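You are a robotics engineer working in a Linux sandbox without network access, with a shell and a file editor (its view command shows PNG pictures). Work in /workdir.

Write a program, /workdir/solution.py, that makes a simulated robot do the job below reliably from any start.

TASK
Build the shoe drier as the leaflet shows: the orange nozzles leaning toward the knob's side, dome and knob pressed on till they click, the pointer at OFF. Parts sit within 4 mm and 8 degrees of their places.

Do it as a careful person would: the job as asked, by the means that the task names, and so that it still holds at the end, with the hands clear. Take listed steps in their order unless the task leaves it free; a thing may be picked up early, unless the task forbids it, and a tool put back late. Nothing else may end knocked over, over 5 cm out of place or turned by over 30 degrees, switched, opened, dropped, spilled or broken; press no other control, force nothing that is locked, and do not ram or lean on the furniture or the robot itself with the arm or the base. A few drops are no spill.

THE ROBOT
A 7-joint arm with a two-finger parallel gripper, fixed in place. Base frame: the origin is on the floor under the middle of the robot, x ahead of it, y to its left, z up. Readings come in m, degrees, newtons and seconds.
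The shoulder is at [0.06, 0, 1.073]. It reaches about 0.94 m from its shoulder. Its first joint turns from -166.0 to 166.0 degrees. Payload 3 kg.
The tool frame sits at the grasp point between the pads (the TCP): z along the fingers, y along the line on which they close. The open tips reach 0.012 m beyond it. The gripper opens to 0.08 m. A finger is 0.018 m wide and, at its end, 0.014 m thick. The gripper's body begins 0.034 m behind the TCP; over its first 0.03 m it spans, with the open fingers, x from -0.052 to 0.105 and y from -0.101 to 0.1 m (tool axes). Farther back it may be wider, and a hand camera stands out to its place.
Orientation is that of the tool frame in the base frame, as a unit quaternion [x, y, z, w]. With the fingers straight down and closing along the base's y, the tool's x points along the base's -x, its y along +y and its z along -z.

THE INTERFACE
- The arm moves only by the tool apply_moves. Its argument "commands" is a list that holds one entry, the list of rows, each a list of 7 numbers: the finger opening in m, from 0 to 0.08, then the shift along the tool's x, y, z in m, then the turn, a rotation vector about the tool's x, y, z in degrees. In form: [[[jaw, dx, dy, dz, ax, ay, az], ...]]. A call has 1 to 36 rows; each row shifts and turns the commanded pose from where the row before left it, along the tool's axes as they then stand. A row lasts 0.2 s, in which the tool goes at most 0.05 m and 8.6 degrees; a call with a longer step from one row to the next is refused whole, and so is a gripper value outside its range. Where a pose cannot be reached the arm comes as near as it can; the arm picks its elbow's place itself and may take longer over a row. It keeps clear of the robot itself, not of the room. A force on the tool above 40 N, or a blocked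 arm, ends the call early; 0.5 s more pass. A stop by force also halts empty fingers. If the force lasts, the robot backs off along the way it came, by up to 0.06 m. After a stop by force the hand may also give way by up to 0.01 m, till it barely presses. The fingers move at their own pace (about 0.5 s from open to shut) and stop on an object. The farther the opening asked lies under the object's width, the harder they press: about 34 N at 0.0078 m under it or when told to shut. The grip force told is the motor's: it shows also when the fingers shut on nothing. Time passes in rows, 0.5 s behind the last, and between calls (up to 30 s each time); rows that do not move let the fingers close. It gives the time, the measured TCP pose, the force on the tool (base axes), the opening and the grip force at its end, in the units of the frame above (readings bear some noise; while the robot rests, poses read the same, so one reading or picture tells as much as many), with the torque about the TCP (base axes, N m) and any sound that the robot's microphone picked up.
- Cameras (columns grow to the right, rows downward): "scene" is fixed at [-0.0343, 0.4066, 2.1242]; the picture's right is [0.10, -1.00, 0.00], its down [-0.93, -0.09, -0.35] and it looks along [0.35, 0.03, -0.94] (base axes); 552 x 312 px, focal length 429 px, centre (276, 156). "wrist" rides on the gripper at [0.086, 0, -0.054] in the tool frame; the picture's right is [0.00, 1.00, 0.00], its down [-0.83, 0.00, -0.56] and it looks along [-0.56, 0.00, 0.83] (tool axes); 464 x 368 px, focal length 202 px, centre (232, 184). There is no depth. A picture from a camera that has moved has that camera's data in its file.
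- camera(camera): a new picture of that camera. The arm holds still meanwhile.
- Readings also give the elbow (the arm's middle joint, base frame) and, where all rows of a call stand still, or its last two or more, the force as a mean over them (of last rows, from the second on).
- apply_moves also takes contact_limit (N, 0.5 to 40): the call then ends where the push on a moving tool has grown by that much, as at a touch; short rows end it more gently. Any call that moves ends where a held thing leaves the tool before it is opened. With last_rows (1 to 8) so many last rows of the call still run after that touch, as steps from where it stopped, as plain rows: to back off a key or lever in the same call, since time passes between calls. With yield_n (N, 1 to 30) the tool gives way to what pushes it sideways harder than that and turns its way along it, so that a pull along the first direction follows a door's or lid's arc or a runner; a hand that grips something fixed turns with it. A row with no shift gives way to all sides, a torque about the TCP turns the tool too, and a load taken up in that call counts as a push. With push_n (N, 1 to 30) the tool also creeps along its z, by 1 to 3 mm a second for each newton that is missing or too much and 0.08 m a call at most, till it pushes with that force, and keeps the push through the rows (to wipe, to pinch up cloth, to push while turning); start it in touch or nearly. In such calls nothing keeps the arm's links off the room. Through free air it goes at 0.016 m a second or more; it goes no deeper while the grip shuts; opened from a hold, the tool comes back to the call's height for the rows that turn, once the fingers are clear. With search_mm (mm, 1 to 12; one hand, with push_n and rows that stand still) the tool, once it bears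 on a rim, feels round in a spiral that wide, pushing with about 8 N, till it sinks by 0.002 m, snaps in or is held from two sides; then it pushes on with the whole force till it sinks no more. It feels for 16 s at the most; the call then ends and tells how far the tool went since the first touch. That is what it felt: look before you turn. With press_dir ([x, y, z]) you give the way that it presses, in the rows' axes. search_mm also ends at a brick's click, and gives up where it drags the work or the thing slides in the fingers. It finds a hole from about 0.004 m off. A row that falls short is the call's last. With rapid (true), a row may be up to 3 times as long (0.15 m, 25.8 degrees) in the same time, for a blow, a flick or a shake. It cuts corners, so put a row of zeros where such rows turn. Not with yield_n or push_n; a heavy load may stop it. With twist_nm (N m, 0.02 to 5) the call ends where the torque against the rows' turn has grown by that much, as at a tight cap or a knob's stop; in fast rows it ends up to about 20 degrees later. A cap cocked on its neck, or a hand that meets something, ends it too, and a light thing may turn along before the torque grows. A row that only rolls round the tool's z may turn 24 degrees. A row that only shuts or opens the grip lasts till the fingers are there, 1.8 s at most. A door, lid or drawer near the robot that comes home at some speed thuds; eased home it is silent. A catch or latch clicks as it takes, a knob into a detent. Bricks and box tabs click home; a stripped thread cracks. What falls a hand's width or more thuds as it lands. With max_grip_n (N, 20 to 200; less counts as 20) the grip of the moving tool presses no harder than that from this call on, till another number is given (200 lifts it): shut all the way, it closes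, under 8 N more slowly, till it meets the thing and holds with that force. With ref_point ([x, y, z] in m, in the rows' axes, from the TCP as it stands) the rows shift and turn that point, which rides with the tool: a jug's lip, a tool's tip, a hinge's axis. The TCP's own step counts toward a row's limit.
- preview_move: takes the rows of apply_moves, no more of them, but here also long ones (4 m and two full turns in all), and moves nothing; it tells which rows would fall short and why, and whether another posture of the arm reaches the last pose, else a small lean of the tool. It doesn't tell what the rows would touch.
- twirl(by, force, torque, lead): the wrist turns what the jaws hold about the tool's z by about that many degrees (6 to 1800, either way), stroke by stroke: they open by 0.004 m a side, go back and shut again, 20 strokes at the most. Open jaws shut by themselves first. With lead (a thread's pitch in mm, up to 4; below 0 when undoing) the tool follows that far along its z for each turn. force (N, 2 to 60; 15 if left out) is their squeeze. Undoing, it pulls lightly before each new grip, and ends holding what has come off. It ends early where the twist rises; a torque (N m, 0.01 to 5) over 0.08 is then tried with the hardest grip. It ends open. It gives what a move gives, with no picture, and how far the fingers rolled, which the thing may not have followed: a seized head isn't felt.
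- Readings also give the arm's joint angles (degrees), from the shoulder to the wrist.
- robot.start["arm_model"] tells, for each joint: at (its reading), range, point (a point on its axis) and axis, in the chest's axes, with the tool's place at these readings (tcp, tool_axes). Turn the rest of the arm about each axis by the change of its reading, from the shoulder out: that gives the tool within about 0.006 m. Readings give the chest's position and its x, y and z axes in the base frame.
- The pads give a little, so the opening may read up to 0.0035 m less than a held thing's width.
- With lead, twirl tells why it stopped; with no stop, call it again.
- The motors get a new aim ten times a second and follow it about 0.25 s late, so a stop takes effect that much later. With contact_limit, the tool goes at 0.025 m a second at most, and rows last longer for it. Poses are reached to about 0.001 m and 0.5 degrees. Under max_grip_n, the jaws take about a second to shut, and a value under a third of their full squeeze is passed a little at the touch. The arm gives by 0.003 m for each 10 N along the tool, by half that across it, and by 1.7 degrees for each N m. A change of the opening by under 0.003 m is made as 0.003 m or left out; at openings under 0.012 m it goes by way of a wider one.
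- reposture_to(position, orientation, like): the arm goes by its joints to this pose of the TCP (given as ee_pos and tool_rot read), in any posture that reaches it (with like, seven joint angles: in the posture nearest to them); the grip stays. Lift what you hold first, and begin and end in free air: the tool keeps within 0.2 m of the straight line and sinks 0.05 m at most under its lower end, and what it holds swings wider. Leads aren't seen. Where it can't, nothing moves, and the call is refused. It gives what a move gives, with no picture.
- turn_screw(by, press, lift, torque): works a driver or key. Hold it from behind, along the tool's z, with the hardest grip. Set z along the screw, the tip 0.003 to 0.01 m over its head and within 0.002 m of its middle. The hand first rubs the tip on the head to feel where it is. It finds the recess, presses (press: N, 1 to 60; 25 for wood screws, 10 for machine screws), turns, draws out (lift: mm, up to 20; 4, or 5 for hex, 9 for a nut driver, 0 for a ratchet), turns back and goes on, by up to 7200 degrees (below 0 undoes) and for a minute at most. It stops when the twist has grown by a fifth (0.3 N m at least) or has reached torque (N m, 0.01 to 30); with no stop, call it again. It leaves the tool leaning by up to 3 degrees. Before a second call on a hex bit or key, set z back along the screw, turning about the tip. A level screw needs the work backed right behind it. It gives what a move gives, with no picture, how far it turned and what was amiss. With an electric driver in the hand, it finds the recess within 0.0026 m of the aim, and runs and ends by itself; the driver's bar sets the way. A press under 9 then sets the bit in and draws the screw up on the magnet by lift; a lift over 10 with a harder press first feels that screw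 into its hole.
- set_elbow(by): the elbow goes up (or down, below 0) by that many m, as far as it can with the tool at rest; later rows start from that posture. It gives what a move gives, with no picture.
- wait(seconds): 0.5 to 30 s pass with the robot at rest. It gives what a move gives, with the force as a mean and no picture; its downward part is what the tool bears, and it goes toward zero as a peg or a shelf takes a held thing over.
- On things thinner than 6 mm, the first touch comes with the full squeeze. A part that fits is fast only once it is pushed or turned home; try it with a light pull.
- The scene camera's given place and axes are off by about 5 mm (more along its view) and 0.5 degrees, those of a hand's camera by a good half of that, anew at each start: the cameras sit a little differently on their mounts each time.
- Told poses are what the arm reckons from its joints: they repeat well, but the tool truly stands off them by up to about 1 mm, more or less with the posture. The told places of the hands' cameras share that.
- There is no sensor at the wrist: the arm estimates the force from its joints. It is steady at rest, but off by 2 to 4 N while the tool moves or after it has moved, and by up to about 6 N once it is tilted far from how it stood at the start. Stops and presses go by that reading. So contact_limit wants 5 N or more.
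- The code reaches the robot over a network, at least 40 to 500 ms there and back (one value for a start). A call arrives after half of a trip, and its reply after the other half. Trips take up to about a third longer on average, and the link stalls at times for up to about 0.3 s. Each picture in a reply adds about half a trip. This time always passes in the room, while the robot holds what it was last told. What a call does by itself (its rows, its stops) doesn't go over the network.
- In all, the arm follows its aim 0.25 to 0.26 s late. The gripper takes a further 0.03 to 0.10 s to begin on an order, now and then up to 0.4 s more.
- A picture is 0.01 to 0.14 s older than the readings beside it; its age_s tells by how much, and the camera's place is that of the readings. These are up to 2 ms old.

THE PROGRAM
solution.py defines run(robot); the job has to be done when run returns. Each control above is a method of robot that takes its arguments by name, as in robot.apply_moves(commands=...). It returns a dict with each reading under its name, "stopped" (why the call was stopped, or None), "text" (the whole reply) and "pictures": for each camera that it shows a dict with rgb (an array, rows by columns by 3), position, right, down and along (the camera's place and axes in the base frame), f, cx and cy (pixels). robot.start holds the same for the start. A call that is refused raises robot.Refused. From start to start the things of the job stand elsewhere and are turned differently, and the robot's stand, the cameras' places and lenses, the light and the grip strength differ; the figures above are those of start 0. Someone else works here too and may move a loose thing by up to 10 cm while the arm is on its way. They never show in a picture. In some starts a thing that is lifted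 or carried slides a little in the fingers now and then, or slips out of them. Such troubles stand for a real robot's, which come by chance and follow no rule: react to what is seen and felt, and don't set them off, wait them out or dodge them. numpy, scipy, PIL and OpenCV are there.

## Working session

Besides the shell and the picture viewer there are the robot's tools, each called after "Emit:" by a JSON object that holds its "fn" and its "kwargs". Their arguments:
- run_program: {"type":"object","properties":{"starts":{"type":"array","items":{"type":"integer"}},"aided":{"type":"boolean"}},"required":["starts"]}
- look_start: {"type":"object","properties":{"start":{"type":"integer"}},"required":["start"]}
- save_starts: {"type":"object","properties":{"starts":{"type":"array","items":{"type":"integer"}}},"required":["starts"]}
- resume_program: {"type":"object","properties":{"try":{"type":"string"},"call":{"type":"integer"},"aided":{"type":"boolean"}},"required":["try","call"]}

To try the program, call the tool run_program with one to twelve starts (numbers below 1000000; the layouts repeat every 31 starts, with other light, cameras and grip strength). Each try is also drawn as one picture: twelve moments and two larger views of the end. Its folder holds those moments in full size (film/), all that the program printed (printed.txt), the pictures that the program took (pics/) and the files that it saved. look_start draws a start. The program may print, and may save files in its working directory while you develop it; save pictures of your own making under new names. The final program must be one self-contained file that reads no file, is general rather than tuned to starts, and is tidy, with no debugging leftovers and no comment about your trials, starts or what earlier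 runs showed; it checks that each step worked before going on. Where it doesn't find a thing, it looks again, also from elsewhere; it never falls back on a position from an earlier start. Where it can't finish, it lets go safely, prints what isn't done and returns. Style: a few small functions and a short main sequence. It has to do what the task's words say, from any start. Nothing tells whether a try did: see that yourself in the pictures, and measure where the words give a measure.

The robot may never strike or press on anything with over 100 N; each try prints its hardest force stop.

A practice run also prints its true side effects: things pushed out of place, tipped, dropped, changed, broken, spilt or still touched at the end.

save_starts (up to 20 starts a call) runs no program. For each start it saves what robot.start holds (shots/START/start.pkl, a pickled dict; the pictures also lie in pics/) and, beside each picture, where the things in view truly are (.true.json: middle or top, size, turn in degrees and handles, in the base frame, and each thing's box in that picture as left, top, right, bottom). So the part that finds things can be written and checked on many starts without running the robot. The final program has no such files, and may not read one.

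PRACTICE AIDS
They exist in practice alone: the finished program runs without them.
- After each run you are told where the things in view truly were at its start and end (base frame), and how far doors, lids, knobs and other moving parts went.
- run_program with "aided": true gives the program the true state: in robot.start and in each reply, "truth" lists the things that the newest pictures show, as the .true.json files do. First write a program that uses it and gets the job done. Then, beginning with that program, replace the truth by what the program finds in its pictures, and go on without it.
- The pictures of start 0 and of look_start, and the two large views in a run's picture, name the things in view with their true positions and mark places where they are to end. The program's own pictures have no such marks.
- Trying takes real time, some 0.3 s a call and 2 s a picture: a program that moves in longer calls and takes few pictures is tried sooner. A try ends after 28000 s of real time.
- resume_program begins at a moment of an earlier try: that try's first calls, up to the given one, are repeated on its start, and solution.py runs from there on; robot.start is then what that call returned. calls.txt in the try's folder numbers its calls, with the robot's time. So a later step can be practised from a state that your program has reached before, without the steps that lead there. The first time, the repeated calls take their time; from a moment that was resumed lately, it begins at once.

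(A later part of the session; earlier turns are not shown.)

```bash
cd /workdir && cat src/b_vision.py src/c_find.py
```

```text
# ---------------------------------------------------------------- pictures
# A colour is told by its log brightness, redness and blueness against the table's:
# their means, their spreads, and how redness follows brightness and blueness both.

COLOURS = {
    "wood": ((0.1, 0.0, 0.0), (0.45, 0.028, 0.035), (-0.04, 0.03, -0.6)),
    "green": ((0.4, -0.32, 0.1), (0.3, 0.022, 0.022), (0.0, 0.06, 0.2)),
    "white": ((0.5, -0.16, 0.14), (0.35, 0.025, 0.025), (-0.05, 0.09, -0.7)),
    "grey": ((-0.3, -0.22, 0.2), (0.45, 0.028, 0.028), (0.0, 0.02, -0.2)),
    "cedar": ((0.05, 0.22, -0.11), (0.35, 0.047, 0.036), (-0.11, 0.16, -0.85)),
    "orange": ((0.0, 0.42, -0.49), (0.35, 0.05, 0.08), (-0.16, 0.28, -2.0)),
    "yellow": ((0.3, 0.0, -0.85), (0.35, 0.035, 0.16), (-0.14, 0.34, -2.2)),
}
WOOD, GREEN, WHITE, GREY, CEDAR, ORANGE, YELLOW = np.eye(len(COLOURS), dtype=np.float32)
COLOUR_OF = {"base": GREEN, "plug": CEDAR, "dome": WHITE + GREY, "knob": GREY, "collar": GREY,
             "long duct": WHITE + GREY, "short duct": WHITE + GREY, "shoe nozzle": ORANGE, "glove nozzle": YELLOW,
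             "leaflet": 1 - WOOD}
FINGER = [(0.009, -0.001, 0.014, 0.010), (0.009, -0.001, 0.016, -0.009), (0.011, 0.009, 0.027, -0.022),
          (0.011, 0.008, 0.027, -0.045)]


def log_colour(rgb):
    log = np.log(rgb + 8.0)
    return np.stack([log[..., 1], log[..., 0] - log[..., 1], log[..., 2] - log[..., 1]], axis=-1)


def sample(image, pixels):
    """The image between its pixels; zero outside it."""
    flat = np.float32(pixels).reshape(-1, 2)
    grid = np.resize(flat, (len(flat) // 1024 + 1, 1024, 2))
    values = cv2.remap(image, grid, None, cv2.INTER_LINEAR).reshape(-1, *image.shape[2:])
    return values[:len(flat)].reshape(*np.shape(pixels)[:-1], *image.shape[2:])


class Camera:
    """What is learnt about a camera: how it truly sits on its mount, and the table's colour in it."""

    def __init__(self):
        self.offset = np.eye(4)
        self.table_colour = None


class View:
    """A picture with its camera's pose and, for the wrist camera, the tool's pose and opening."""

    def __init__(self, picture, camera, tool=None, opening=None):
        self.rgb, self.camera, self.tool, self.opening = np.float32(picture["rgb"]), camera, tool, opening
        self.mount = frame(picture["position"])
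        self.mount[:3, :3] = np.transpose([picture["right"], picture["down"], picture["along"]])
        self.focal, self.centre = picture["f"], np.array([picture["cx"], picture["cy"]]) - 0.5

    @property
    def pose(self):
        return self.mount @ self.camera.offset

    def project(self, points):
        local = carry(inverse(self.pose), points)
        depth = local[..., 2]
        return self.focal * local[..., :2] / np.maximum(depth, 1e-3)[..., None] + self.centre, depth

    def refresh(self):
        """Forgets what was worked out with an earlier offset of the camera."""
        for name in ("usable", "shares"):
            vars(self).pop(name, None)

    def usable(self):
        """The pixels that the hand does not cover."""
        mask = np.pad(np.ones(np.subtract(self.rgb.shape[:2], 6), np.float32), 3)
        if self.tool is not None:
            for side, stretch in itertools.product((-1, 1), zip(FINGER, FINGER[1:])):
                corners = [(sign * x, side * (self.opening / 2 + y), z)
                           for x, *ys, z in stretch for y in ys for sign in (-1, 1)]
                pixels = np.int32(np.round(self.project(carry(self.tool, np.array(corners)))[0]))
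                cv2.fillConvexPoly(mask, cv2.convexHull(pixels), 0)
            mask[int(self.project(carry(self.tool, np.array([0.021, 0, -0.034])))[0][1]) - 6:] = 0
        return cv2.erode(mask, np.ones((5, 5)))

    def shares(self):
        """For each pixel, the chance of each of the colours."""
        seen = log_colour(cv2.GaussianBlur(self.rgb, (0, 0), 0.6)) - self.camera.table_colour
        odds = []
        for mean, spread, slope in COLOURS.values():
            light, red, blue = np.moveaxis(seen - mean, -1, 0)
            red = red - slope[0] * light
            blue = blue - slope[1] * light - slope[2] * red
            distance = (light / spread[0]) ** 2 + (red / spread[1]) ** 2 + (blue / spread[2]) ** 2
            odds.append((1 + distance / 6) ** -4.5 / np.prod(spread))
        return np.float32(np.stack(odds, axis=-1) * (self.usable / (sum(odds) + 1))[..., None])


def table_colour(views, points):
    """The commonest colour at these points of the table."""
    seen = []
    for view in views:
        pixels = view.project(points)[0]
        seen.append(log_colour(sample(view.rgb, pixels)[sample(view.usable, pixels) > 0.9]))
    seen = np.vstack(seen)
    colour = np.median(seen, axis=0)
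    for _ in range(5):
        colour = np.median(seen[np.linalg.norm((seen - colour) * (0.2, 1, 1), axis=1) < 0.1], axis=0)
    return colour


# ---------------------------------------------------------------- fitting shapes to edges
# A slack tells how far a thing may be from its expected pose: three shifts and three turns.

ON_TABLE = (0.02, 0.02, 0.0003, 0.05, 0.05, 30)
IN_HAND = (0.0015, 0.0015, 0.0007, 1.5, 1.5, 3)
UNDER_HAND = (0.003, 0.003, 0.0007, 0.2, 0.2, 1)
IN_SOCKET = (0.0003, 0.0003, 0.0005, 1, 1, 2)
ON_SEAT = (0.0007, 0.0007, 0.003, 1, 1, 5)
ON_MOUNT = (0.004, 0.004, 0.004, 0.8, 0.8, 0.8)
FIXED = (1e-9,) * 6
CLOSE_UP = (4, 3, 2, 1.5, 1, 0.7)  # how many pixels away edges are sought, round by round


def facing(thing, view):
    """The projected vertices, their depths, and each face's area: above zero where it faces the camera."""
    pixels, depth = view.project(thing.corners)
    a, b, c = pixels[thing.shape.faces.T]
    return pixels, depth, cross2(c - a, b - a) * (depth[thing.shape.faces].min(axis=1) > 0.015)


def hidden(view, pixels, depth, things):
    """Which of these projected points lie behind one of the things."""
    behind = np.zeros(len(pixels), bool)
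    for thing in things:
        corners, depths, area = facing(thing, view)
        faces, area = thing.shape.faces[area > 1e-3], area[area > 1e-3]
        triangles = corners[faces]
        low, high = triangles.min(axis=1), triangles.max(axis=1)
        near = np.flatnonzero(((pixels >= corners.min(axis=0)) & (pixels <= corners.max(axis=0))).all(axis=1))
        u, v = pixels[near].T[..., None]
        point, face = np.nonzero((u >= low[:, 0]) & (u <= high[:, 0]) & (v >= low[:, 1]) & (v <= high[:, 1]))
        arms = triangles[face] - pixels[near[point], None]
        weights = cross2(np.roll(arms, 1, axis=1), np.roll(arms, -1, axis=1)) / area[face, None]
        nearer = dot(weights, 1 / depths[faces[face]]) * (depth[near[point]] - 0.0015) > 1
        behind[near[point[nearer & (weights >= 0).all(axis=1)]]] = True
    return behind


def outline(thing, view, others):
    """Points on the thing's visible contours and creases, with their outward normals in the picture."""
    pixels, depth, area = facing(thing, view)
    a, b, left, right = thing.shape.edges.T
    shown = (area[left] > 1e-3) & ((area[right] < 0) | thing.shape.creases)
    a, b = a[shown], b[shown]
    lengths = np.minimum(np.linalg.norm(pixels[b] - pixels[a], axis=1), 1000)
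    along = np.arange(1, lengths.sum(), 2.0)
    edge = np.searchsorted(np.cumsum(lengths), along)
    part = 1 - (np.cumsum(lengths)[edge] - along) / lengths[edge]
    a, b = a[edge], b[edge]
    part = part * depth[a] / (part * depth[a] + (1 - part) * depth[b])
    vertices = thing.corners
    points = vertices[a] + part[:, None] * (vertices[b] - vertices[a])
    normals = unit(pixels[b] - pixels[a])[:, ::-1] * (-1, 1)
    pixels, depth = view.project(points)
    keep = np.flatnonzero(sample(view.usable, pixels) > 0.9)
    keep = keep[~hidden(view, pixels[keep] + 0.4 * normals[keep], depth[keep], {thing, *others})]
    return points[keep], normals[keep]


def nearest_edges(view, pixels, normals, width):
    """How far along each normal the picture has an edge, and how clear that edge is (0 to 1)."""
    steps = np.arange(-3 * width - 1.5, 3 * width + 1.6, 0.25)
    line = pixels[:, None] + steps[:, None] * normals[:, None]
    sideways = normals[:, None, ::-1] * (1, -1)
    profile = np.mean([sample(view.rgb, line + k * sideways) for k in (-1, 0, 1)], axis=0)
    profile = ndimage.gaussian_filter1d(np.sqrt(profile + 4), 1.5, axis=1)
    slope, steps = np.linalg.norm(profile[:, 4:] - profile[:, :-4], axis=-1), steps[3:-3]
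    before, here, after = slope[:, :-2], slope[:, 1:-1], slope[:, 2:]
    merit = ((here >= after) & (here > before)) * np.sqrt(here) * np.exp(-0.5 * (steps / width) ** 2)
    best = np.arange(len(pixels)), merit.argmax(axis=1)
    bend = np.minimum(before[best] - 2 * here[best] + after[best], -1e-6)
    offsets = steps[best[1]] + np.clip(0.125 * (before[best] - after[best]) / bend, -0.2, 0.2)
    return offsets, here[best] ** 2 / (here[best] ** 2 + 0.5) * (merit[best] > 0)


def motion_rows(points, pulls, axes):
    """How far each point goes along its pull for a small shift and turn in these axes."""
    return np.c_[pulls @ axes[:3, :3], np.radians(np.cross(points - axes[:3, 3], pulls) @ axes[:3, :3])]


def fit(thing, views, others, slack, widths=CLOSE_UP, axes=None, camera_slack=FIXED):
    """Moves the thing (in these axes) and the camera on its mount until the edges in the views are met."""
    camera = views[0].camera
    axes = frame(thing.pose[:3, 3]) if axes is None else axes
    stiffness = np.diag(np.r_[slack, camera_slack] ** -2.0)
    moved = np.zeros(12)
    for width in widths:
        matrix, pull = stiffness.copy(), -stiffness @ moved
        for view in views:
            points, normals = outline(thing, view, others)
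            pixels, depth = view.project(points)
            offsets, weights = nearest_edges(view, pixels, normals, width)
            weights = weights / (1 + (offsets / (0.7 * width)) ** 2) ** 2
            pulls = np.c_[normals * view.focal, -dot(normals, pixels - view.centre)] / depth[:, None]
            pulls = pulls @ view.pose[:3, :3].T
            rows = np.c_[motion_rows(points, pulls, axes), -motion_rows(points, pulls, view.pose)]
            matrix += rows.T @ (rows * weights[:, None])
            pull += rows.T @ (weights * offsets)
        step = np.linalg.solve(matrix, pull)
        moved += step
        thing.pose = axes @ frame(step[:3], step[3:6]) @ inverse(axes) @ thing.pose
        camera.offset = camera.offset @ frame(step[6:9], step[9:])


def agreement(thing, views, others):
    """How well the views show the thing's edges and colour at its pose (0 to 1)."""
    edges, colours = [], []
    for view in views:
        points, normals = outline(thing, view, others)
        pixels = view.project(points)[0]
        offsets, weights = nearest_edges(view, pixels, normals, 1)
        edges.append(np.sqrt(weights) * np.exp(-0.5 * (offsets / 0.7) ** 2))
        colours.append(sample(view.shares, pixels - 2.5 * normals) @ COLOUR_OF[thing.kind])
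    edges, colours = np.concatenate(edges), np.concatenate(colours)
    return edges.sum() / (len(edges) + 15) * min(1.0, 0.1 + 3 * colours.sum() / (len(edges) + 1))



def best_fit(kind, poses, views, others, slack, widths=CLOSE_UP, axes=None):
    """The agreement and the pose of the best of the fits that start from these poses."""
    trials = [Thing(kind, pose) for pose in poses]
    for thing in trials:
        fit(thing, views, others, slack, widths, axes)
    return max(((agreement(thing, views, others), thing.pose) for thing in trials), key=lambda trial: trial[0])


def refuted(thing, views, others):
    """Whether the views ought to show the thing at its pose, but do not."""
    shown = sum(len(outline(thing, view, others)[0]) for view in views)
    return shown > 60 and best_fit(thing.kind, [thing.pose], views, others, ON_SEAT, (2, 1))[0] < 0.38

# ---------------------------------------------------------------- finding things

CELL = 0.004
LEVELS = np.array([0.005, 0.015, 0.025, 0.038, 0.052, 0.068, 0.09, 0.115, 0.14, 0.158, 0.19])
YAWS = {"plug": [0], "dome": [0], "knob": [0], "shoe nozzle": range(0, 360, 30)}
FALLS = {  # the turns that bring a part into the poses in which it may lie
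    "plug": [(0, 90, 0)], "dome": [(0, 90, 0)], "knob": [(0, 90, 0)], "collar": [],
    "long duct": [(0, 90, 0), (90, 0, 0)], "short duct": [(90, 0, 0)], "glove nozzle": [(93.7, 0, 0)],
    "shoe nozzle": [(0, 89, 0), (0, -89, 0), (68, 0, 0), (-120, 0, 0), (-142, 0, 0)]}


def table_grid(centre, half, cell=CELL):
    steps = np.arange(-half, half, cell)
    x, y = np.meshgrid(centre[0] + steps, centre[1] + steps, indexing="ij")
    return np.stack([x, y, np.full_like(x, TABLE)], axis=-1)


def footprint(points, grow=0.0):
    """The points' outline from above, grown, as a mask of cells around the origin."""
    half = int((abs(points[:, :2]).max() + max(grow, 0)) / CELL) + 2
    mask = np.ones((8 * half + 4, 8 * half + 4), np.uint8)
    cv2.fillConvexPoly(mask, cv2.convexHull(np.int32(points[:, 1::-1] / CELL * 4 + 4 * half + 2)), 0)
    distance = cv2.distanceTransform(mask, cv2.DIST_L2, 3) * CELL / 4
    return cv2.resize(np.float32(distance <= grow), None, fx=0.25, fy=0.25, interpolation=cv2.INTER_AREA)


def means(image, points):
    """For each cell, the image's mean under the points and in a band around them."""
    inner, outer = footprint(points, 0.002), footprint(points, 0.02)
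    under, both = cv2.filter2D(image, -1, inner), cv2.filter2D(image, -1, outer)
    return under / inner.sum(), (both - under) / (outer.sum() - inner.sum())


def unexplained(view, known):
    """The view's colours without those that the known things account for."""
    shares = view.shares.copy()
    for thing in known:
        pixels, depth = view.project(carry(thing.pose, thing.shape.skin))
        if np.any(depth > 0.03):
            mask = np.zeros(shares.shape[:2], np.uint8)
            cv2.fillConvexPoly(mask, cv2.convexHull(np.int32(np.round(pixels[depth > 0.03]))), 1)
            shares[cv2.dilate(mask, np.ones((5, 5))) > 0] *= 1 - np.maximum(COLOUR_OF[thing.kind], WHITE + GREY)
    return shares


class Votes:
    """The colours that the views agree on above a part of the table, the known things left out."""

    def __init__(self, views, centre, half, known=()):
        self.views, self.grid = views, table_grid(centre, half)
        pictures, self.levels = [unexplained(view, known) for view in views], []
        for height in LEVELS:
            total = sum(sample(picture, view.project(self.grid + height * UP)[0])
                        for view, picture in zip(views, pictures))
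            self.levels.append(total / np.maximum(total.sum(axis=-1, keepdims=True), min(len(views), 2.5)))

    def likeness(self, kind, rest):
        """For each cell, how much the space above it looks like this kind of thing resting so."""
        skin = carry(rest, SHAPES[kind].skin)
        if kind == "leaflet":
            under, around = means(self.levels[0] @ WOOD, skin)
            return around - 4 * under
        top, body, around, above = skin[:, 2].max(), [], [], []
        for height, level in zip(LEVELS, self.levels):
            own = level @ COLOUR_OF[kind]
            section = footprint(skin[abs(skin[:, 2] - min(height, top)) < 0.005])
            if height < top:
                body.append(cv2.filter2D(own - 0.3 * (level @ WOOD), -1, section / section.sum()))
                around.append(own)
            elif top + 0.015 < height < top + 0.06:
                above.append(cv2.filter2D(own, -1, section / section.sum()))
        beyond = means(np.mean(around, axis=0), skin)[1] + 0.3 * sum(above) / max(len(above), 1)
        return np.mean(body, axis=0) - beyond

    def bare_places(self, things):
        """Places of the table amid the things that show nothing but wood, at a handy reach."""
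        wood = ndimage.uniform_filter(self.levels[0] @ WOOD, 15)[::4, ::4]
        grid = self.grid[::4, ::4]
        among = Delaunay(np.vstack([thing.corners[:, :2] for thing in things]))
        return grid[(wood > 0.6) & (among.find_simplex(grid[..., :2]) >= 0) & (abs(reach_of(grid) - 0.57) < 0.16)]

    def guesses(self, kind, rests, known):
        """The likely places of such a thing, best first, each with its likeness and its best poses."""
        scores = np.array([self.likeness(kind, rest) for rest in rests])
        best = scores.max(axis=0)
        cells = np.argwhere((best == ndimage.maximum_filter(best, 7)) & (best > 0.05))
        for i, j in cells[np.argsort(-best[tuple(cells.T)])]:
            if not any(covers(thing, self.grid[i, j], 0.008) for thing in known):
                yield best[i, j], [frame(self.grid[i, j]) @ rests[n] for n in np.argsort(-scores[:, i, j])[:6]]


def covers(thing, place, margin):
    """Whether the thing stands over this place of the table."""
    hull = cv2.convexHull(np.float32(thing.corners[:, :2]))
    return cv2.pointPolygonTest(hull, (float(place[0]), float(place[1])), True) > -margin


def apart(parts, known):
    """The parts that stand neither in a known thing nor in one that comes before them."""
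    kept = []
    for part in parts:
        if not any(covers(other, part.middle, 0.004) for other in known + kept):
            kept.append(part)
    return kept


def standing(yaws):
    return [upright(0, 0, 0, yaw) for yaw in yaws]


def lying(kind, fall):
    pose = Thing(kind, frame(turn=fall)).resting(np.zeros(3))
    return [turned @ pose for turned in standing(range(0, 360, 10))]


def best_views(views, point, count):
    """The nearest views that show this point."""
    def remoteness(view):
        pixel, depth = view.project(point)
        return depth + 10 * (sample(view.usable, pixel[None])[0] < 0.9)
    return sorted(views, key=remoteness)[:count]


def aim_pointer(knob, views):
    """Turns the knob's model to where the views show its white pointer."""
    angles = np.radians(np.arange(0, 360, 5))
    spokes = np.linspace(0.004, 0.011, 8)[:, None, None] * np.c_[-np.sin(angles), np.cos(angles), 0 * angles]
    light = 0
    for view in views:
        pixels, depth = view.project(carry(knob.pose, spokes + 0.02 * UP))
        light = light + np.mean(sample(view.rgb, pixels).mean(axis=-1) / depth ** 2, axis=0)
    best = ndimage.gaussian_filter1d(light, 2, mode="wrap").argmax()
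    knob.pose = knob.pose @ upright(0, 0, 0, np.degrees(angles[best]))


def settle(kind, poses, views, others):
    """The part on the table that fits the views best, starting from these poses, after its agreement with them."""
    trials = [Thing(kind, pose) for pose in poses]
    views = best_views(views, trials[0].middle, 5)
    near = views[0].project(trials[0].middle)[1] < 0.22
    for part in trials:
        fit(part, views, others, ON_TABLE, (6, 4) * int(near) + (3, 2, 1.5))
        if kind == "knob" and not part.fallen:
            aim_pointer(part, views)
        fit(part, views, others, ON_TABLE, (1, 1))
    return max(((agreement(part, views, others), part) for part in trials), key=lambda trial: trial[0])


def find_parts(votes, kind, count, known):
    """Up to so many parts of this kind, besides the known things. Fallen ones are sought where too few stand."""
    trials, sure = [], []
    for rests in [standing(YAWS.get(kind, range(0, 180, 30)))] + [lying(kind, fall) for fall in FALLS[kind]]:
        if len(sure) < count:
            for likeness, poses in itertools.islice(votes.guesses(kind, rests, known + sure), count - len(sure) + 2):
                score, part = settle(kind, poses, votes.views, known + sure)
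                trials.append((score + likeness / 2, score, part))
            sure = apart([part for _, score, part in trials if score > 0.6 and not part.fallen], known)
    return apart([part for merit, _, part in sorted(trials, key=lambda trial: -trial[0]) if merit > 0.4], known)[:count]


def find_base(views, place, seats):
    """The pose of the base near this place, with parts on these seats. Fitting the bare base also tells
    how the camera sits on its mount."""
    camera, offset, trials = views[0].camera, views[0].camera.offset, []
    guesses = Votes(views, place, 0.35).guesses("base", standing(range(0, 180, 4)), [])
    for (_, poses), turn in itertools.product(itertools.islice(guesses, 1), (0, 180)):
        (base, *parts), camera.offset = assembly(poses[0] @ upright(0, 0, 0, turn), seats), offset
        fit(base, views, parts, ON_TABLE, (8, 6, 5) + CLOSE_UP, camera_slack=FIXED if seats else ON_MOUNT)
        things = assembly(base.pose, seats)
        scores = [agreement(thing, views, things) for thing in things]
        if scores[0] > 0.35:
            trials.append((sum(scores), base.pose, camera.offset))
    _, pose, camera.offset = max(trials, key=lambda trial: trial[0], default=(0, None, offset))
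    if pose is None:
        raise Trouble("the drier's base was not found")
    return upright(*pose[:2, 3], TABLE, yaw_of(pose))


def find_leaflet(views, drier):
    """The leaflet's board, which faces the robot from behind the drier; a list of one or none."""
    rests = standing(bearing_of(drier[0].middle) - 90 + np.arange(-36, 37, 3))
    for _, poses in Votes(views, drier[0].middle, 0.6, drier).guesses("leaflet", rests, drier):
        leaflet = Thing("leaflet", poses[0])
        fit(leaflet, views, drier, ON_TABLE, (6, 4, 3, 2, 1))
        return [leaflet]
    return []


def rough_base_place(view):
    """Where a view from high above shows the most green within the arm's reach."""
    grid = table_grid(SHOULDER, 0.9, 0.01)
    pixels = view.project(grid + 0.055 * UP)[0]
    colour = log_colour(sample(view.rgb, pixels))
    seen = (sample(view.usable, pixels) > 0.9) & (abs(reach_of(grid) - 0.65) < 0.25)
    colour -= np.median(colour[seen], axis=0)
    green = seen & (colour[..., 1] < -0.15) & (abs(colour[..., 1] + colour[..., 2] + 0.27) < 0.14)
    amount = ndimage.uniform_filter(np.float32(green), 17)
    return grid[np.unravel_index(amount.argmax(), amount.shape)]
```

```bash
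cd /workdir && cat src/d_plan.py
```

```text
# ---------------------------------------------------------------- the arm's reach and room
# Links: (offset from the joint before, joint axis). Balls: (x, y, z, radius with a margin).

LINKS = [(SHOULDER, UP), ((0, 0, 0), (0, 1, 0)), ((0, 0, 0.316), UP), ((0.0825, 0, 0), (0, 1, 0)),
         ((-0.0825, 0, 0.384), UP), ((0, 0, 0), (0, 1, 0)), ((-0.088, 0, 0.207), UP)]
JOINT_RANGE = np.array([(-155, -90, -1, 34, -150, 15, -200), (155, 95, 1, 165, 150, 170, 110)])
FOREARM = np.array([(0, 0, 0, 0.063), (0, 0.07, 0, 0.068), (0, 0.06, -0.09, 0.066), (0, 0.02, -0.18, 0.072),
                    (0, 0, -0.27, 0.072), (0.04, 0, -0.36, 0.08)])
PALM = np.array([(0, y, z, r - taper * y * y) for y in np.linspace(-0.084, 0.084, 13)
                 for z, r, taper in ((-0.057, 0.029, 0.6), (-0.08, 0.035, 1.2))]
                + [(-0.04, y, z, 0.018) for y in (-0.008, 0.008) for z in (-0.05, -0.068)]
                + [(0.095, 0, -0.06, 0.028), (0.06, 0, -0.075, 0.016), (0, -0.06, -0.125, 0.04)]
                + [(0, 0, z, 0.052) for z in (-0.125, -0.16, -0.2, -0.24)])
HOVER = 0.045


def hand_balls(opening):
    finger = [(x, 0.007, z, 0.009) for x in (-0.003, 0.003) for z in (0.001, -0.007)] + [(0, 0.017, -0.025, 0.015)]
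    return np.vstack([PALM, [(x, side * (y + opening / 2), z, r) for x, y, z, r in finger for side in (-1, 1)]])


def part_balls(part, grip):
    """Balls around a part that has this pose in the tool's frame."""
    skin = carry(grip, part.shape.skin)
    skin = skin[np.unique(np.round(skin / 0.015), axis=0, return_index=True)[1]]
    return np.c_[skin, np.full(len(skin), 0.008)]


def joints_for(tools):
    """The elbow-up joint angles for each tool pose; out of range where there are none."""
    tip, fingers = tools[:, :3, 3] - SHOULDER, tools[:, :3, 2]
    upper, lower = np.hypot(0.316, 0.0825), np.hypot(0.384, 0.0825)
    offset = unit(np.cross(fingers, np.cross(UP, tip)))
    for _ in range(14):
        x, y, z = (tip - 0.207 * fingers - 0.088 * offset).T
        span, swing, pitch = np.sqrt(x * x + y * y + z * z), np.arctan2(y, x), np.arctan2(np.hypot(x, y), z)
        rise, fall = (np.arccos(np.clip((a * a + span * span - b * b) / (2 * a * span), -1, 1))
                      for a, b in ((upper, lower), (lower, upper)))
        shoulder, slope = pitch - rise - np.arctan2(0.0825, 0.316), pitch + fall + np.arctan2(0.0825, 0.384)
        forearm = np.c_[np.sin(slope) * np.cos(swing), np.sin(slope) * np.sin(swing), np.cos(slope)]
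        wanted = unit(forearm - fingers * dot(forearm, fingers)[:, None])
        solved, offset = dot(offset, wanted) > 0.9995, unit(offset + 2 * wanted)
    side, hinge = np.c_[-np.sin(swing), np.cos(swing), 0 * swing], np.cross(offset, fingers)
    joints = np.degrees([swing, shoulder, 0 * swing, slope - shoulder,
                         np.arctan2(dot(np.cross(side, hinge), forearm), dot(side, hinge)),
                         np.arctan2(dot(forearm, offset), dot(forearm, fingers)) * solved,
                         np.arctan2(dot(offset, tools[:, :3, 1]), -dot(offset, tools[:, :3, 0]))]).T
    joints[:, 6] = (joints[:, 6] + 225) % 360 - 225
    return joints


def in_range(joints, margin=0):
    return ((joints > JOINT_RANGE[0] - margin) & (joints < JOINT_RANGE[1] + margin)).all(axis=-1)


def link_poses(joints):
    """For each set of joint angles, the poses of the seven links; the last is the tool's."""
    poses = [np.eye(4)]
    for (offset, axis), angles in zip(LINKS, joints.T):
        step = np.tile(frame(offset), (len(joints), 1, 1))
        step[:, :3, :3] = Rotation.from_rotvec(np.outer(np.radians(angles), axis)).as_matrix()
        poses.append(poses[-1] @ step)
    return poses[1:]


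class Room:
    """The table and the things on it, but for one, as obstacles."""

    def __init__(self, things, but=None):
        skins = [carry(thing.pose, thing.shape.skin) for thing in things if thing is not but]
        self.tree = cKDTree(np.vstack(skins + [np.zeros(3)]))

    def gaps(self, joints, balls):
        """For each set of joint angles, the free space around each ball of the hand and the forearm."""
        links = link_poses(joints)
        centres = np.hstack([link[:, None, :3, 3] + group[:, :3] @ link[:, :3, :3].transpose(0, 2, 1)
                             for link, group in ((links[6], balls), (links[4], FOREARM))])
        distance = np.minimum(self.tree.query(centres, distance_upper_bound=0.11)[0], centres[..., 2] - TABLE)
        return distance - np.r_[balls[:, 3], FOREARM[:, 3]]

    def strain(self, tools, opening):
        """How awkward it is to lower the hand to each of these poses; infinite where it cannot be done."""
        shape, tools = tools.shape[:-2], tools.reshape(-1, 4, 4)
        strain = (np.degrees(np.arccos(np.clip(-tools[:, 2, 2], -1, 1))) / 16) ** 2
        for height in (0, HOVER / 2, HOVER + 0.015):
            joints = joints_for(raised(tools, height))
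            live = np.isfinite(strain) & in_range(joints)
            strain[~live] = np.inf
            if live.any():
                gaps = self.gaps(joints[live], hand_balls(opening))
                cramp = np.sum(np.maximum(0, 1 - gaps / 0.012) ** 2, axis=1)
                stretch = np.maximum(0, 4 - joints[live, 3] / 14) ** 2
                strain[live] += np.where(gaps.min(axis=1) > -0.002, cramp + stretch, np.inf)
        return strain.reshape(shape)


def between(start, goal, count):
    """The poses along the straight way in so many steps, with both its ends."""
    step = inverse(start) @ goal
    return np.array([start @ frame(step[:3, 3] * part, turn_of(step) * part) for part in np.linspace(0, 1, count + 1)])


def aloft(tool, height):
    """The pose lifted to this height, and drawn in as far as the arm's reach asks."""
    inward = -unit((tool[:3, 3] - SHOULDER) * (1, 1, 0))
    tools = np.array([frame(shift * inward) @ raised(tool, max(0, height - tool[2, 3]))
                      for shift in np.arange(0, 0.3, 0.01)])
    return tools[np.argmax(joints_for(tools)[:, 3] > JOINT_RANGE[0, 3] + 10)]


def route(room, start, goal, balls, height):
    """The poses between which the arm swings from the start to the goal: at this height if that is clear,
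    or else higher, or else lower."""
    ways = []
    for level in np.r_[np.arange(height, 1.21, 0.02), np.arange(height - 0.02, TABLE, -0.02)]:
        first, last = aloft(start, level), aloft(goal, level)
        ends = joints_for(np.array([first, last]))
        swing = np.linspace(*ends, 2 + int(abs(ends[1] - ends[0]).max() / 1.5))
        spare = room.gaps(swing, balls).min() - 0.02
        for low, high in ((start, first), (goal, last)):
            gaps = room.gaps(joints_for(between(low, high, 12)), balls).min(axis=1)
            spare = min(spare, gaps.min() - min(gaps[0] - 0.002, 0.003))
        if in_range(ends, 7).all():
            ways.append((spare, first, last))
            if spare > 0:
                break
    spare, first, last = max(ways, key=lambda way: way[0], default=(-1, None, None))
    if spare < -0.008:
        raise Trouble("there is no clear way for the arm")
    return first, last


# ---------------------------------------------------------------- choosing grips

@dataclass
class Handling:
    """How a kind of part is gripped and put in."""
    symmetry: int  # the turn after which it looks the same
    height: float  # of the grip, over its foot
    sides: list  # (headings of the tool, width between the pads, drawback)
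    entry: float  # how far it travels in its seat
    leeway: float = 0.016  # what the fingers open beyond its width
    pushes: tuple = ()  # the forces with which a push fit is pressed home
    clicks: bool = False


ALL_ROUND = range(0, 360, 15)
FIRM = (28, 33)
HANDLING = {
    "plug": Handling(1, 0.0275, [([0], 0.035, 0)], 0.0105, pushes=FIRM),
    "dome": Handling(1, 0.026, [([0], 0.0512, 0)], 0.012, pushes=FIRM, clicks=True),
    "knob": Handling(360, 0.017, [(ALL_ROUND, 0.0288, 0)], 0.010, pushes=FIRM, clicks=True),
    "collar": Handling(180, 0.023, [([90], 0.0402, 0), ([0], 0.0482, 0.5)], 0.0235, leeway=0.009),
    "long duct": Handling(180, 0.143, [([90], 0.026, 0), ([0], 0.034, 1)], 0.0235),
    "short duct": Handling(180, 0.085, [([0], 0.018, 0), ([90], 0.024, 2)], 0.023),
    "shoe nozzle": Handling(360, 0.042, [([90, 270], 0.0344, 0)], 0.0216),
    "glove nozzle": Handling(180, 0.052, [([0], 0.0202, 0), ([90], 0.0498, 4)], 0.018),
}
CROSSWISE = {"collar": 0.05, "long duct": 0.036, "short duct": 0.025}  # widths of grips that ignore the flats


@dataclass
class Move:
    """A way of taking a part to a goal: the tool's poses in the part's frame, for taking and for leaving it."""
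    strain: float = np.inf
    part: Thing = None
    goal: np.ndarray = None
    take: np.ndarray = None
    leave: np.ndarray = None
    width: float = None
    seat: Seat = None

    def __bool__(self):
        return bool(np.isfinite(self.strain))

    @property
    def opening(self):
        return self.width + HANDLING[self.part.kind].leeway


@functools.lru_cache(maxsize=None)
def grips(kind, crosswise):
    """For each width, the tool's poses in the part's frame, with their drawbacks. The poses in a row
    differ only by the part's symmetry."""
    handling, classes, skin = HANDLING[kind], [], cKDTree(SHAPES[kind].skin)
    sides = handling.sides + ([(range(0, 180, 10), CROSSWISE[kind], 4)] if crosswise and kind in CROSSWISE else [])
    for headings, width, drawback in sides:
        rows = list(itertools.product(headings, np.arange(-54, 55, 3 if crosswise else 4.5)))
        poses = np.array([[tool_pose(handling.height * UP, heading + turn, lean)
                           for turn in range(0, 360, max(handling.symmetry, 15))] for heading, lean in rows])
        clear = [np.all(skin.query(carry(pose, PALM[:, :3]))[0] > PALM[:, 3]) for pose in poses[:, 0]]
        classes.append((poses[clear], width, drawback + np.maximum(np.array(rows)[clear, 1], 0) / 18))
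    return classes


def least(moves):
    return min(moves, key=lambda move: move.strain, default=Move())


def best_moves(part, goals, room, crosswise=False):
    """For each goal, the least awkward way of taking the part there."""
    moves = [Move(part=part, goal=goal) for goal in goals]
    for poses, width, drawbacks in grips(part.kind, crosswise):
        opening = width + HANDLING[part.kind].leeway
        takes = drawbacks[:, None] + 0.3 * room.strain(part.pose @ poses, opening)
        rows = np.argsort(takes.min(axis=1))[:60]
        poses, takes = poses[rows], takes[rows]
        leaves = room.strain(np.array(goals)[:, None, None] @ poses, opening)
        for n, strains in enumerate(takes.min(axis=1) + leaves.min(axis=2)):
            row = strains.argmin()
            take, leave = poses[row, takes[row].argmin()], poses[row, leaves[n, row].argmin()]
            moves[n] = least([moves[n], Move(strains[row], part, goals[n], take, leave, width)])
    return moves


def best_move(part, goal, room):
    return best_moves(part, [goal], room)[0]


def twin(kind, pose, like):
    """Of the poses in which such a part looks the same, the one nearest to another."""
    symmetry = HANDLING[kind].symmetry
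    return pose @ upright(0, 0, 0, symmetry * round(yaw_of(inverse(pose) @ like) / symmetry))


# ---------------------------------------------------------------- planning ahead
# A list of things begins with the drier's base.

AWKWARD = 4.5


def loose(things, kinds=HANDLING):
    return [thing for thing in things if thing.kind in kinds and not thing.seat]


def empty_seats(things):
    return [seat for seat in SEATS if all(thing.seat is not seat for thing in things)]


def easiest_move(seat, things):
    parts = [part for part in loose(things, [seat.kind]) if not part.fallen]
    move = least(best_move(part, things[0].pose @ seat.place, Room(things, part)) for part in parts)
    return replace(move, seat=seat)


def awkward_parts(seats, things):
    """The parts that will be hard to take when their turn comes, each with its goal and the room at that time."""
    future = [replace(thing) for thing in things]
    for seat in seats:
        move = easiest_move(seat, future)
        if move.part:
            part, room = things[future.index(move.part)], Room(future, move.part)
            move.part.pose, move.part.seat = move.goal, seat
            if move.strain > AWKWARD and move.strain > AWKWARD + best_move(move.part, move.goal, room).strain:
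                yield part, move.goal, room


def free_spots(things, bare, count=4):
    """The roomiest of the bare places of the table, now and once the drier is built."""
    skin = np.vstack([carry(thing.pose, thing.shape.skin[::4]) for thing in things + assembly(things[0].pose, SEATS)])
    space = np.min([cKDTree(skin[skin[:, 2] > TABLE + height, :2]).query(bare[:, :2])[0] / need
                    for height, need in ((-1, 0.08), (0.06, 0.15), (0.12, 0.2))], axis=0)
    for _ in range(count):
        spot = bare[space.argmax()]
        space[np.linalg.norm(bare - spot, axis=1) < 0.08] = 0
        yield spot


def move_aside(part, things, bare, goal=None, later_room=None):
    """The best move of the part to a free spot, from which it may later have to go on to a goal."""
    places = [upright(*spot, bearing_of(spot) + turn) for spot in free_spots(without(things, part), bare)
              for turn in range(0, HANDLING[part.kind].symmetry, 90)]
    moves = best_moves(part, places, Room(things, part), crosswise=True)
    for move in moves:
        if later_room and move:
            move.strain += 0.5 * best_move(Thing(part.kind, move.goal), goal, later_room).strain
    return least(moves)


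def clearing_move(seats, things, bare):
    """A move that makes an awkward part easier to take: of the part itself, or of a neighbour in its way."""
    for part, goal, later_room in awkward_parts(seats, things):
        moves = [move_aside(part, things, bare, goal, later_room)]
        if moves[0].strain > 2 * AWKWARD:
            for other in sorted(loose(things), key=lambda thing: np.linalg.norm(thing.middle - part.middle))[1:4]:
                moves.append(move_aside(other, things, bare))
                moves[-1].strain += 2 + move_aside(part, without(things, other), bare, goal, later_room).strain
        if least(moves):
            return least(moves)
    return Move()


def bed_of(part):
    """The frame on the table under a fallen part's foot, with its x toward the part's top."""
    return upright(*part.pose[:2, 3], TABLE, np.degrees(np.arctan2(part.pose[1, 2], part.pose[0, 2])))


def fallen_moves(part, room, along, ways, goals):
    """Moves of a fallen part to the goals, gripped so far along it in one of the ways (heading, lean)."""
    skin = carry(inverse(bed_of(part)) @ part.pose, part.shape.skin)
    section = skin[abs(skin[:, 0] - along) < 0.006]
    centre = np.maximum((section.min(axis=0) + section.max(axis=0)) / 2, (along, -1, 0.0175))
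    poses = inverse(part.pose) @ bed_of(part) @ np.array([tool_pose(centre, *way) for way in ways])
    width = np.ptp(section[:, 1])
    opening = width + HANDLING[part.kind].leeway
    strains = room.strain(part.pose @ poses, opening) + room.strain(np.array(goals)[:, None] @ poses, opening)
    return [Move(row.min(), part, goal, poses[row.argmin()], poses[row.argmin()], width)
            for goal, row in zip(goals, strains)]


def righting_move(part, things, bare):
    """A move that stands a fallen part up, or else lays it where that can be done, its top toward the robot.
    A squat part is let go while it still leans, and rocks onto its foot."""
    room, spots = Room(things, part), list(free_spots(without(things, part), bare))
    length, tilt = part.shape.vertices[:, 2].max(), np.degrees(np.arccos(part.pose[2, 2]))

    def goals(rise, yaws):
        pose = frame(turn=(0, -rise, 0)) @ inverse(bed_of(part)) @ part.pose
        return [Thing(part.kind, upright(0, 0, 0, bearing_of(spot) + yaw) @ pose).resting(spot)
                for spot in spots for yaw in yaws]

    ways = [(0, lean) for lean in (-40, -45, -50)]
    rise = tilt - 22 * (length < 0.04)
    move = least(fallen_moves(part, room, length - min(0.3 * length, 0.018), ways, goals(rise, range(-90, 91, 30))))
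    if move.strain < 60:
        return move
    ways = list(itertools.product((0, 180), range(-36, 19, 9)))
    return least(fallen_moves(part, room, length / 2, ways, goals(0, (150, 180, 210))))
```

```bash
cd /workdir && cat src/e_hand.py src/f_task.py
```

```text
# ---------------------------------------------------------------- the hand

class Hand:
    """The arm with its gripper and its camera. A part that it holds moves along in the model."""

    def __init__(self, robot):
        self.robot, self.camera = robot, Camera()
        self.opening, self.part, self.grip, self.clicked = 0.08, None, None, False
        self.read(robot.start)

    def read(self, reply):
        self.pose = frame(reply["ee_pos"])
        self.pose[:3, :3] = Rotation.from_quat(reply["tool_rot"]).as_matrix()
        self.joints, self.width, self.stopped = reply["joint angles"], reply["grip_width"], reply["stopped"]
        self.view = None
        self.clicked |= any(sound in str(reply.get("heard")) for sound in ("snap", "click"))
        if self.part:
            self.part.pose = self.pose @ self.grip
            if self.width < 0.008 or "left the tool" in str(self.stopped):
                kind, self.part = self.part.kind, None
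                raise Trouble(f"the {kind} slipped out of the fingers")

    def send(self, steps, **options):
        rows = [[float(value) for value in (self.opening, *step[:3, 3], *turn_of(step))] for step in steps]
        for first in range(0, len(rows), 36):
            self.read(self.robot.apply_moves(commands=[rows[first:first + 36]], **options))
            if self.stopped:
                break

    def line(self, goal, stride):
        """The steps of the straight way to the goal."""
        whole = inverse(self.pose) @ goal
        count = 1 + int(max(np.linalg.norm(whole[:3, 3]) / stride, np.linalg.norm(turn_of(whole)) / 7))
        way = between(self.pose, goal, count)
        return inverse(way[:-1]) @ way[1:]

    def expect_free_way(self):
        if self.stopped:
            raise Trouble("the arm was stopped on its way")

    def move(self, goal):
        """Goes straight to the goal through free air, downward only slowly, and comes to rest."""
        stride = 0.03 if goal[2, 3] > self.pose[2, 3] + 0.05 else 0.011
        self.send([*self.line(goal, stride), frame()])
        self.expect_free_way()

    def rise(self):
        self.move(raised(self.pose, HOVER))

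    def turn_joints(self, joints):
        """Turns all joints evenly to these angles; where the arm declines, the tool is led along that way."""
        way = link_poses(np.linspace(self.joints, joints, 2 + int(abs(joints - self.joints).sum() / 5)))[6]
        try:
            self.read(self.robot.reposture_to(position=way[-1, :3, 3].tolist(), like=joints.tolist(),
                                              orientation=Rotation.from_matrix(way[-1, :3, :3]).as_quat().tolist()))
        except self.robot.Refused:
            self.send([*self.line(way[0], 0.02), *(inverse(way[:-1]) @ way[1:])])
        self.expect_free_way()

    def swing(self, goal):
        end = joints_for(goal[None])[0]
        for joints in np.linspace(self.joints, end, 2 + int(abs(end - self.joints)[:6].max() / 40))[1:]:
            self.turn_joints(joints)

    def travel(self, goal, things):
        """Goes up, over the things and down to the goal. The empty hand keeps above the tallest loose part."""
        balls, height = hand_balls(max(self.width, self.opening)), max(self.pose[2, 3], goal[2, 3])
        if self.part:
            balls = np.vstack([balls, part_balls(self.part, self.grip)])
        else:
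            height = max(height, TABLE + 0.2)
        first, last = route(Room(things, self.part), self.pose, goal, balls, height)
        if not close(first, self.pose, 0.002, 1):
            self.move(first)
        self.swing(last)
        self.move(goal)

    def feel(self, goal, force=7, stride=0.003):
        """Goes toward the goal until something resists with this force; tells whether it did."""
        self.send(self.line(goal, stride), contact_limit=force)
        return bool(self.stopped)

    def bear_down(self, steps, **options):
        self.send(steps, push_n=9, press_dir=(-self.pose[2, :3]).tolist(), **options)

    def wriggle(self):
        """Bears down while twisting and rocking the part a little about its foot, which frees it if it is wedged."""
        turns = [sign * np.array(turn) for turn in ((0, 0, 1), (0.7, 0, 0), (0, 0.7, 0), (0, 0, 1))
                 for sign in (1, 1, -1, -1, -1, -1, 1, 1)]
        self.bear_down([self.grip @ frame(turn=turn) @ inverse(self.grip) for turn in turns])

    def search(self):
        """Feels around for the opening of a seat on whose rim the part rests."""
        self.bear_down([frame()] * 2, search_mm=4)

    def hold(self, part, pose):
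        self.part, self.grip, part.pose = part, inverse(self.pose) @ pose, pose

    def clasp(self, part, width):
        """Shuts the fingers on a part of this width."""
        self.opening = 0
        self.send([frame()] * 2)
        if not 0.65 * width < self.width < width + 0.005:
            raise Trouble(f"the {part.kind} is not rightly between the fingers")
        self.hold(part, part.pose)

    def release(self, opening):
        self.part, self.opening = None, opening
        self.send([frame()] * 3)

    def look(self):
        """The wrist camera's view from where the hand stands."""
        if not self.view:
            picture = self.robot.camera(camera="wrist")["pictures"]["wrist"]
            self.view = View(picture, self.camera, self.pose, self.width)
        return self.view


# ---------------------------------------------------------------- the job

SEARCH_ORDER = ["shoe nozzle", "glove nozzle", "plug", "long duct", "collar", "short duct", "dome", "knob"]
ANY_YAW = (0, -30, 30, -60, 60, 90)
LOW_PARTS = ["plug", "dome", "knob", "collar"]


def survey_poses(place, shift, low):
    """Poses that show the table around this place from the front, from behind and from above."""
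    bearing, reach = bearing_of(place), min(reach_of(place), 0.72)
    front = [bearing + shift + turn for turn in (-32, 3, 38)]
    behind = [bearing + shift + turn for turn in (35, 12, -10, -30)]
    return ([tool_pose(around_robot(way, 0.53, 1.16), way, -10) for way in front]
            + [tool_pose(around_robot(way, 0.76, 1.14), way + 180, -15) for way in behind]
            + [tool_pose(around_robot(bearing, reach, low), bearing + turn) for turn in (90, -90)])


class Job:
    """What is known of the table, and the steps of the work."""

    def __init__(self, robot):
        self.robot, self.hand = robot, Hand(robot)
        self.home, self.things, self.bare, self.way_back = self.hand.pose, [], None, None
        self.surveys, self.clearings, self.looked_ahead, self.close_ups = 0, 0, False, []

    @property
    def base(self):
        return self.things[0]

    # ------------------------------------------------------------ looking

    def look_around(self, place):
        """Pictures of the table around this place, from other poses each time."""
        tall = any(thing.seat and thing.kind == "long duct" for thing in self.things)
        views, self.close_ups = self.close_ups, []
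        for pose in survey_poses(place, (0, 8, -8, 20, -20)[self.surveys % 5], 1.08 if tall else 1.03):
            self.hand.travel(pose, self.things)
            views.append(self.hand.look())
        self.surveys += 1
        self.hand.camera.table_colour = table_colour(views, table_grid(place, 0.3, 0.01))
        return views

    def survey(self):
        """Finds the base with the parts that sit on it, the leaflet and the loose parts."""
        if self.things:
            place = self.base.middle
        else:
            self.go_home()
            place = rough_base_place(View(self.robot.camera(camera="scene")["pictures"]["scene"], Camera()))
        views, seats = self.look_around(place), [thing.seat for thing in self.things if thing.seat]
        base, *parts = drier = assembly(find_base(views, place, seats), seats)
        for view in views:
            view.refresh()
        things = [base] + [part for part in parts if not refuted(part, best_views(views, part.middle, 5), drier)]
        things += find_leaflet(views, things)
        votes = Votes(views, base.middle, 0.7, things)
        for kind in SEARCH_ORDER:
            count = sum(seat.kind == kind for seat in empty_seats(things))
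            things += find_parts(votes, kind, count, things)
        self.things, self.bare, self.looked_ahead = things, votes.bare_places(things), False

    def inspect(self, part, turns=(0,)):
        """Looks closely at a loose part, which may be off by one of these turns, and corrects its pose."""
        view = self.hand.look()
        score, seen = settle(part.kind, [part.spun(turn) for turn in turns], [view], without(self.things, part))
        if score < 0.3:
            self.close_ups = [view]
            raise Trouble(f"the {part.kind} is not where it was")
        part.pose = twin(part.kind, seen.resting(np.r_[seen.middle[:2], TABLE]), part.pose)

    def measure_grip(self):
        """Corrects the pose of the part in the hand, where it may have slid or turned."""
        hand, part = self.hand, self.hand.part
        trial = functools.partial(best_fit, part.kind, views=[hand.look()], others=without(self.things, part),
                                  slack=IN_HAND, axes=frame(hand.pose[:3, 3]))
        score, pose = trial([part.pose])
        if score < 0.45 or not close(pose, part.pose, 0.0025, 4):
            starts = [part.pose @ upright(0, 0, 0, turn) for turn in (-60, -30, 30, 60)]
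            starts += [raised(hand.pose @ frame(turn=(0, swing, 0)) @ hand.grip, -drop)
                       for swing in (-16, -8, 0, 8, 16) for drop in (0, 0.004, 0.008, 0.012, 0.016)]
            other_score, other_pose = trial(starts)
            pose = trial([other_pose if other_score > score + 0.03 else pose])[1]
        hand.hold(part, pose)

    def measure_base(self, least_score=0.25):
        """The base's pose as the hand sees it. The model takes over its place on the table."""
        score, pose = best_fit("base", [self.base.pose], [self.hand.look()], self.things[1:], UNDER_HAND)
        if score < least_score:
            raise Trouble("the base is not where it was")
        self.base.pose = upright(*pose[:2, 3], TABLE, yaw_of(pose))
        for thing in self.things:
            if thing.seat:
                thing.pose = self.base.pose @ thing.seat.place
        return pose

    def measure_seat(self, seat):
        """The seat's pose in the base's frame; that of a nozzle leans with the duct under it."""
        base = self.measure_base(0.5)
        if "nozzle" not in seat.kind:
            return seat.place
        duct = min((thing for thing in self.things if thing.seat and "duct" in thing.kind),
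                   key=lambda thing: np.linalg.norm(thing.seat.place[:2, 3] - seat.place[:2, 3]))
        score, pose = best_fit(duct.kind, [base @ duct.seat.place], [self.hand.look()], without(self.things, duct),
                               IN_SOCKET)
        if score < 0.42:
            raise Trouble(f"the {duct.kind} does not stand in its socket")
        return inverse(base) @ pose @ inverse(duct.seat.place) @ seat.place

    def sits(self, part):
        """Looks where a part that was let go on its seat has come to rest, and tells whether it is home."""
        held = part.pose
        goal = twin(part.kind, self.measure_base() @ part.seat.place, held)
        starts = [raised(goal, height) for height in np.arange(0, max(held[2, 3] - goal[2, 3], 0) + 0.002, 0.004)]
        score, seen = best_fit(part.kind, starts, [self.hand.look()], without(self.things, part), ON_SEAT)
        if score > 0.4 and close(twin(part.kind, seen, goal), goal, 0.0035, 6):
            return True
        part.pose = seen if score > 0.4 else held
        return False

    # ------------------------------------------------------------ handling

    def tool_for(self, goal, move, height=0.0):
        """Where the tool has to be for the part in the hand to stand so high over the goal."""
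        like = move.goal @ move.leave @ self.hand.grip
        return raised(twin(move.part.kind, goal, like), height) @ inverse(self.hand.grip)

    def approach(self, move):
        """Brings the open hand over the part; tells whether that stands as the move expects."""
        part, before = move.part, move.part.pose
        self.hand.opening = move.opening
        self.hand.travel(raised(part.pose @ move.take, HOVER), self.things)
        self.inspect(part, ANY_YAW if HANDLING[part.kind].symmetry == 180 or part.fallen else (0,))
        return close(part.pose, before, 0.006, 10)

    def take(self, move):
        """Lowers the fingers around the part, grips it and lifts it."""
        hand, part = self.hand, move.part
        hand.move(raised(part.pose @ move.take, 0.035))
        if hand.feel(part.pose @ move.take, 8, 0.005):
            raise Trouble(f"the fingers met something on their way to the {part.kind}")
        self.inspect(part)
        if not close(hand.pose, part.pose @ move.take, 0.005, 12):
            raise Trouble(f"the {part.kind} has moved")
        hand.move(part.pose @ move.take)
        hand.clasp(part, move.width)
        self.way_back = replace(move, goal=part.pose, leave=move.take)
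        hand.rise()

    def set_down(self, move):
        """Leaves the part in the hand on the table, at the move's goal."""
        hand, part = self.hand, move.part
        hand.travel(self.tool_for(move.goal, move, HOVER), self.things)
        self.measure_grip()
        goal = move.goal @ upright(0, 0, 0, yaw_of(inverse(move.goal) @ part.pose))
        hand.move(self.tool_for(goal, move, 0.02))
        hand.feel(self.tool_for(goal, move, -0.008))
        hand.release(move.opening)
        if not part.fallen:
            part.pose = upright(*part.pose[:2, 3], TABLE, yaw_of(part.pose))
        hand.rise()
        self.inspect(part, ANY_YAW)

    def line_up(self, move, place):
        """Brings the part in the hand just over this place of the base, by sight; gives the place's pose."""
        for _ in range(4):
            goal = self.measure_base() @ place
            self.measure_grip()
            tool = self.tool_for(goal, move, HANDLING[move.part.kind].entry + 0.006)
            settled = close(tool, self.hand.pose, 0.002, 2)
            self.hand.feel(tool, stride=0.005)
            if settled:
                break
        return goal

    def insert(self, move, goal, remedies, all_the_way):
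        """Lowers the part into its seat and presses a push fit home, with these remedies if it sticks.
        Tells whether it is past the rim."""
        hand, handling = self.hand, HANDLING[move.part.kind]
        rim = handling.entry - 0.0025

        def gap():
            seen = move.part.pose[2, 3] - goal[2, 3]
            return 0 if hand.clicked else max(seen, 0.003) if handling.clicks else seen

        for way_in in [lambda: hand.feel(self.tool_for(goal, move, -0.005))] + remedies:
            way_in()
            for force in handling.pushes:
                hand.feel(raised(hand.pose, -max(gap(), 0) - 0.004 - force * 0.0004), force, 0.0015)
                if not 0.0025 < gap() < rim:
                    break
            if gap() < (0.0025 if all_the_way or handling.pushes else rim):
                break
        return gap() < rim

    def mount(self, move):
        """Puts the part in the hand on its seat. Once past the rim it is let go, so that it can settle;
        if it is not home then, it is gripped again and worked in. It is never lifted far from the seat,
        since a wedged nozzle would take its duct along."""
        hand, part, seat = self.hand, move.part, move.seat
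        hand.travel(self.tool_for(self.base.pose @ seat.place, move, 0.055), self.things)
        place, entered, hand.clicked = self.measure_seat(seat), False, False
        for tries in range(6):
            if not entered:
                goal = self.line_up(move, place)
            entered = self.insert(move, goal, [hand.wriggle] + [hand.search] * (tries > 1), all_the_way=entered)
            if not entered:
                hand.feel(raised(hand.pose, 0.006))
                continue
            self.way_back, part.seat = None, seat
            hand.release(move.opening)
            if self.sits(part) and (hand.clicked or not HANDLING[part.kind].clicks):
                return hand.rise()
            hand.feel(twin(part.kind, part.pose, hand.pose @ hand.grip) @ inverse(hand.grip))
            hand.clasp(part, move.width)
            part.seat = None
        raise Trouble(f"the {part.kind} does not go home")

    # ------------------------------------------------------------ the course of the work

    def next_move(self):
        """Stands up what has fallen, and sets aside what would be hard to take, before the next seat is filled.
        It looks through all later steps once, before the first tall part goes up."""
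        things, seats = self.things, empty_seats(self.things)
        move = least(righting_move(part, things, self.bare) for part in loose(things) if part.fallen)
        if not move and self.clearings < 10:
            far = not self.looked_ahead and seats[0].kind not in LOW_PARTS
            move = clearing_move(seats if far else seats[:1], things, self.bare)
            self.looked_ahead |= far and not move
            self.clearings += bool(move)
        move = move or easiest_move(seats[0], things)
        if not move:
            raise Trouble(f"no {seats[0].kind} was found that can be taken")
        return move

    def build(self):
        """Makes move after move until all seats are filled."""
        for _ in range(40):
            if empty_seats(self.things):
                move = self.next_move()
                if self.approach(move):
                    self.take(move)
                    self.mount(move) if move.seat else self.set_down(move)

    def back_off(self):
        """Puts back what the hand holds, or else leaves it where it is borne, and lifts the open hand."""
        hand, way_back, self.way_back = self.hand, self.way_back, None
        if hand.part and way_back and not hand.feel(raised(hand.pose, 0.03)):
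            return self.set_down(way_back)
        if hand.part:
            hand.feel(raised(hand.pose, TABLE - 0.01 - hand.part.corners[:, 2].min()), stride=0.005)
        hand.release(min(0.08, max(hand.opening, hand.width + 0.01)))
        if hand.pose[2, 3] < self.home[2, 3]:
            hand.rise()

    def go_home(self):
        if not close(self.hand.pose, self.home, 0.01, 5):
            self.hand.travel(self.home, self.things)


def attempt(robot, *steps):
    """Takes the steps until one fails; tells whether none did."""
    try:
        for step in steps:
            step()
    except (Trouble, robot.Refused) as trouble:
        print("Trouble:", trouble)
        return False
    return True


def run(robot):
    job = Job(robot)
    for rounds in range(12):
        steps = [job.back_off] * (rounds > 0) + [job.survey, job.build, job.survey]
        if attempt(robot, *steps) and not empty_seats(job.things):
            break
    any(attempt(robot, job.back_off, job.go_home) for _ in range(3))
    missing = [seat.kind for seat in empty_seats(job.things)]
    print("Not mounted: " + ", ".join(missing) if missing else "The shoe drier is built.")
```

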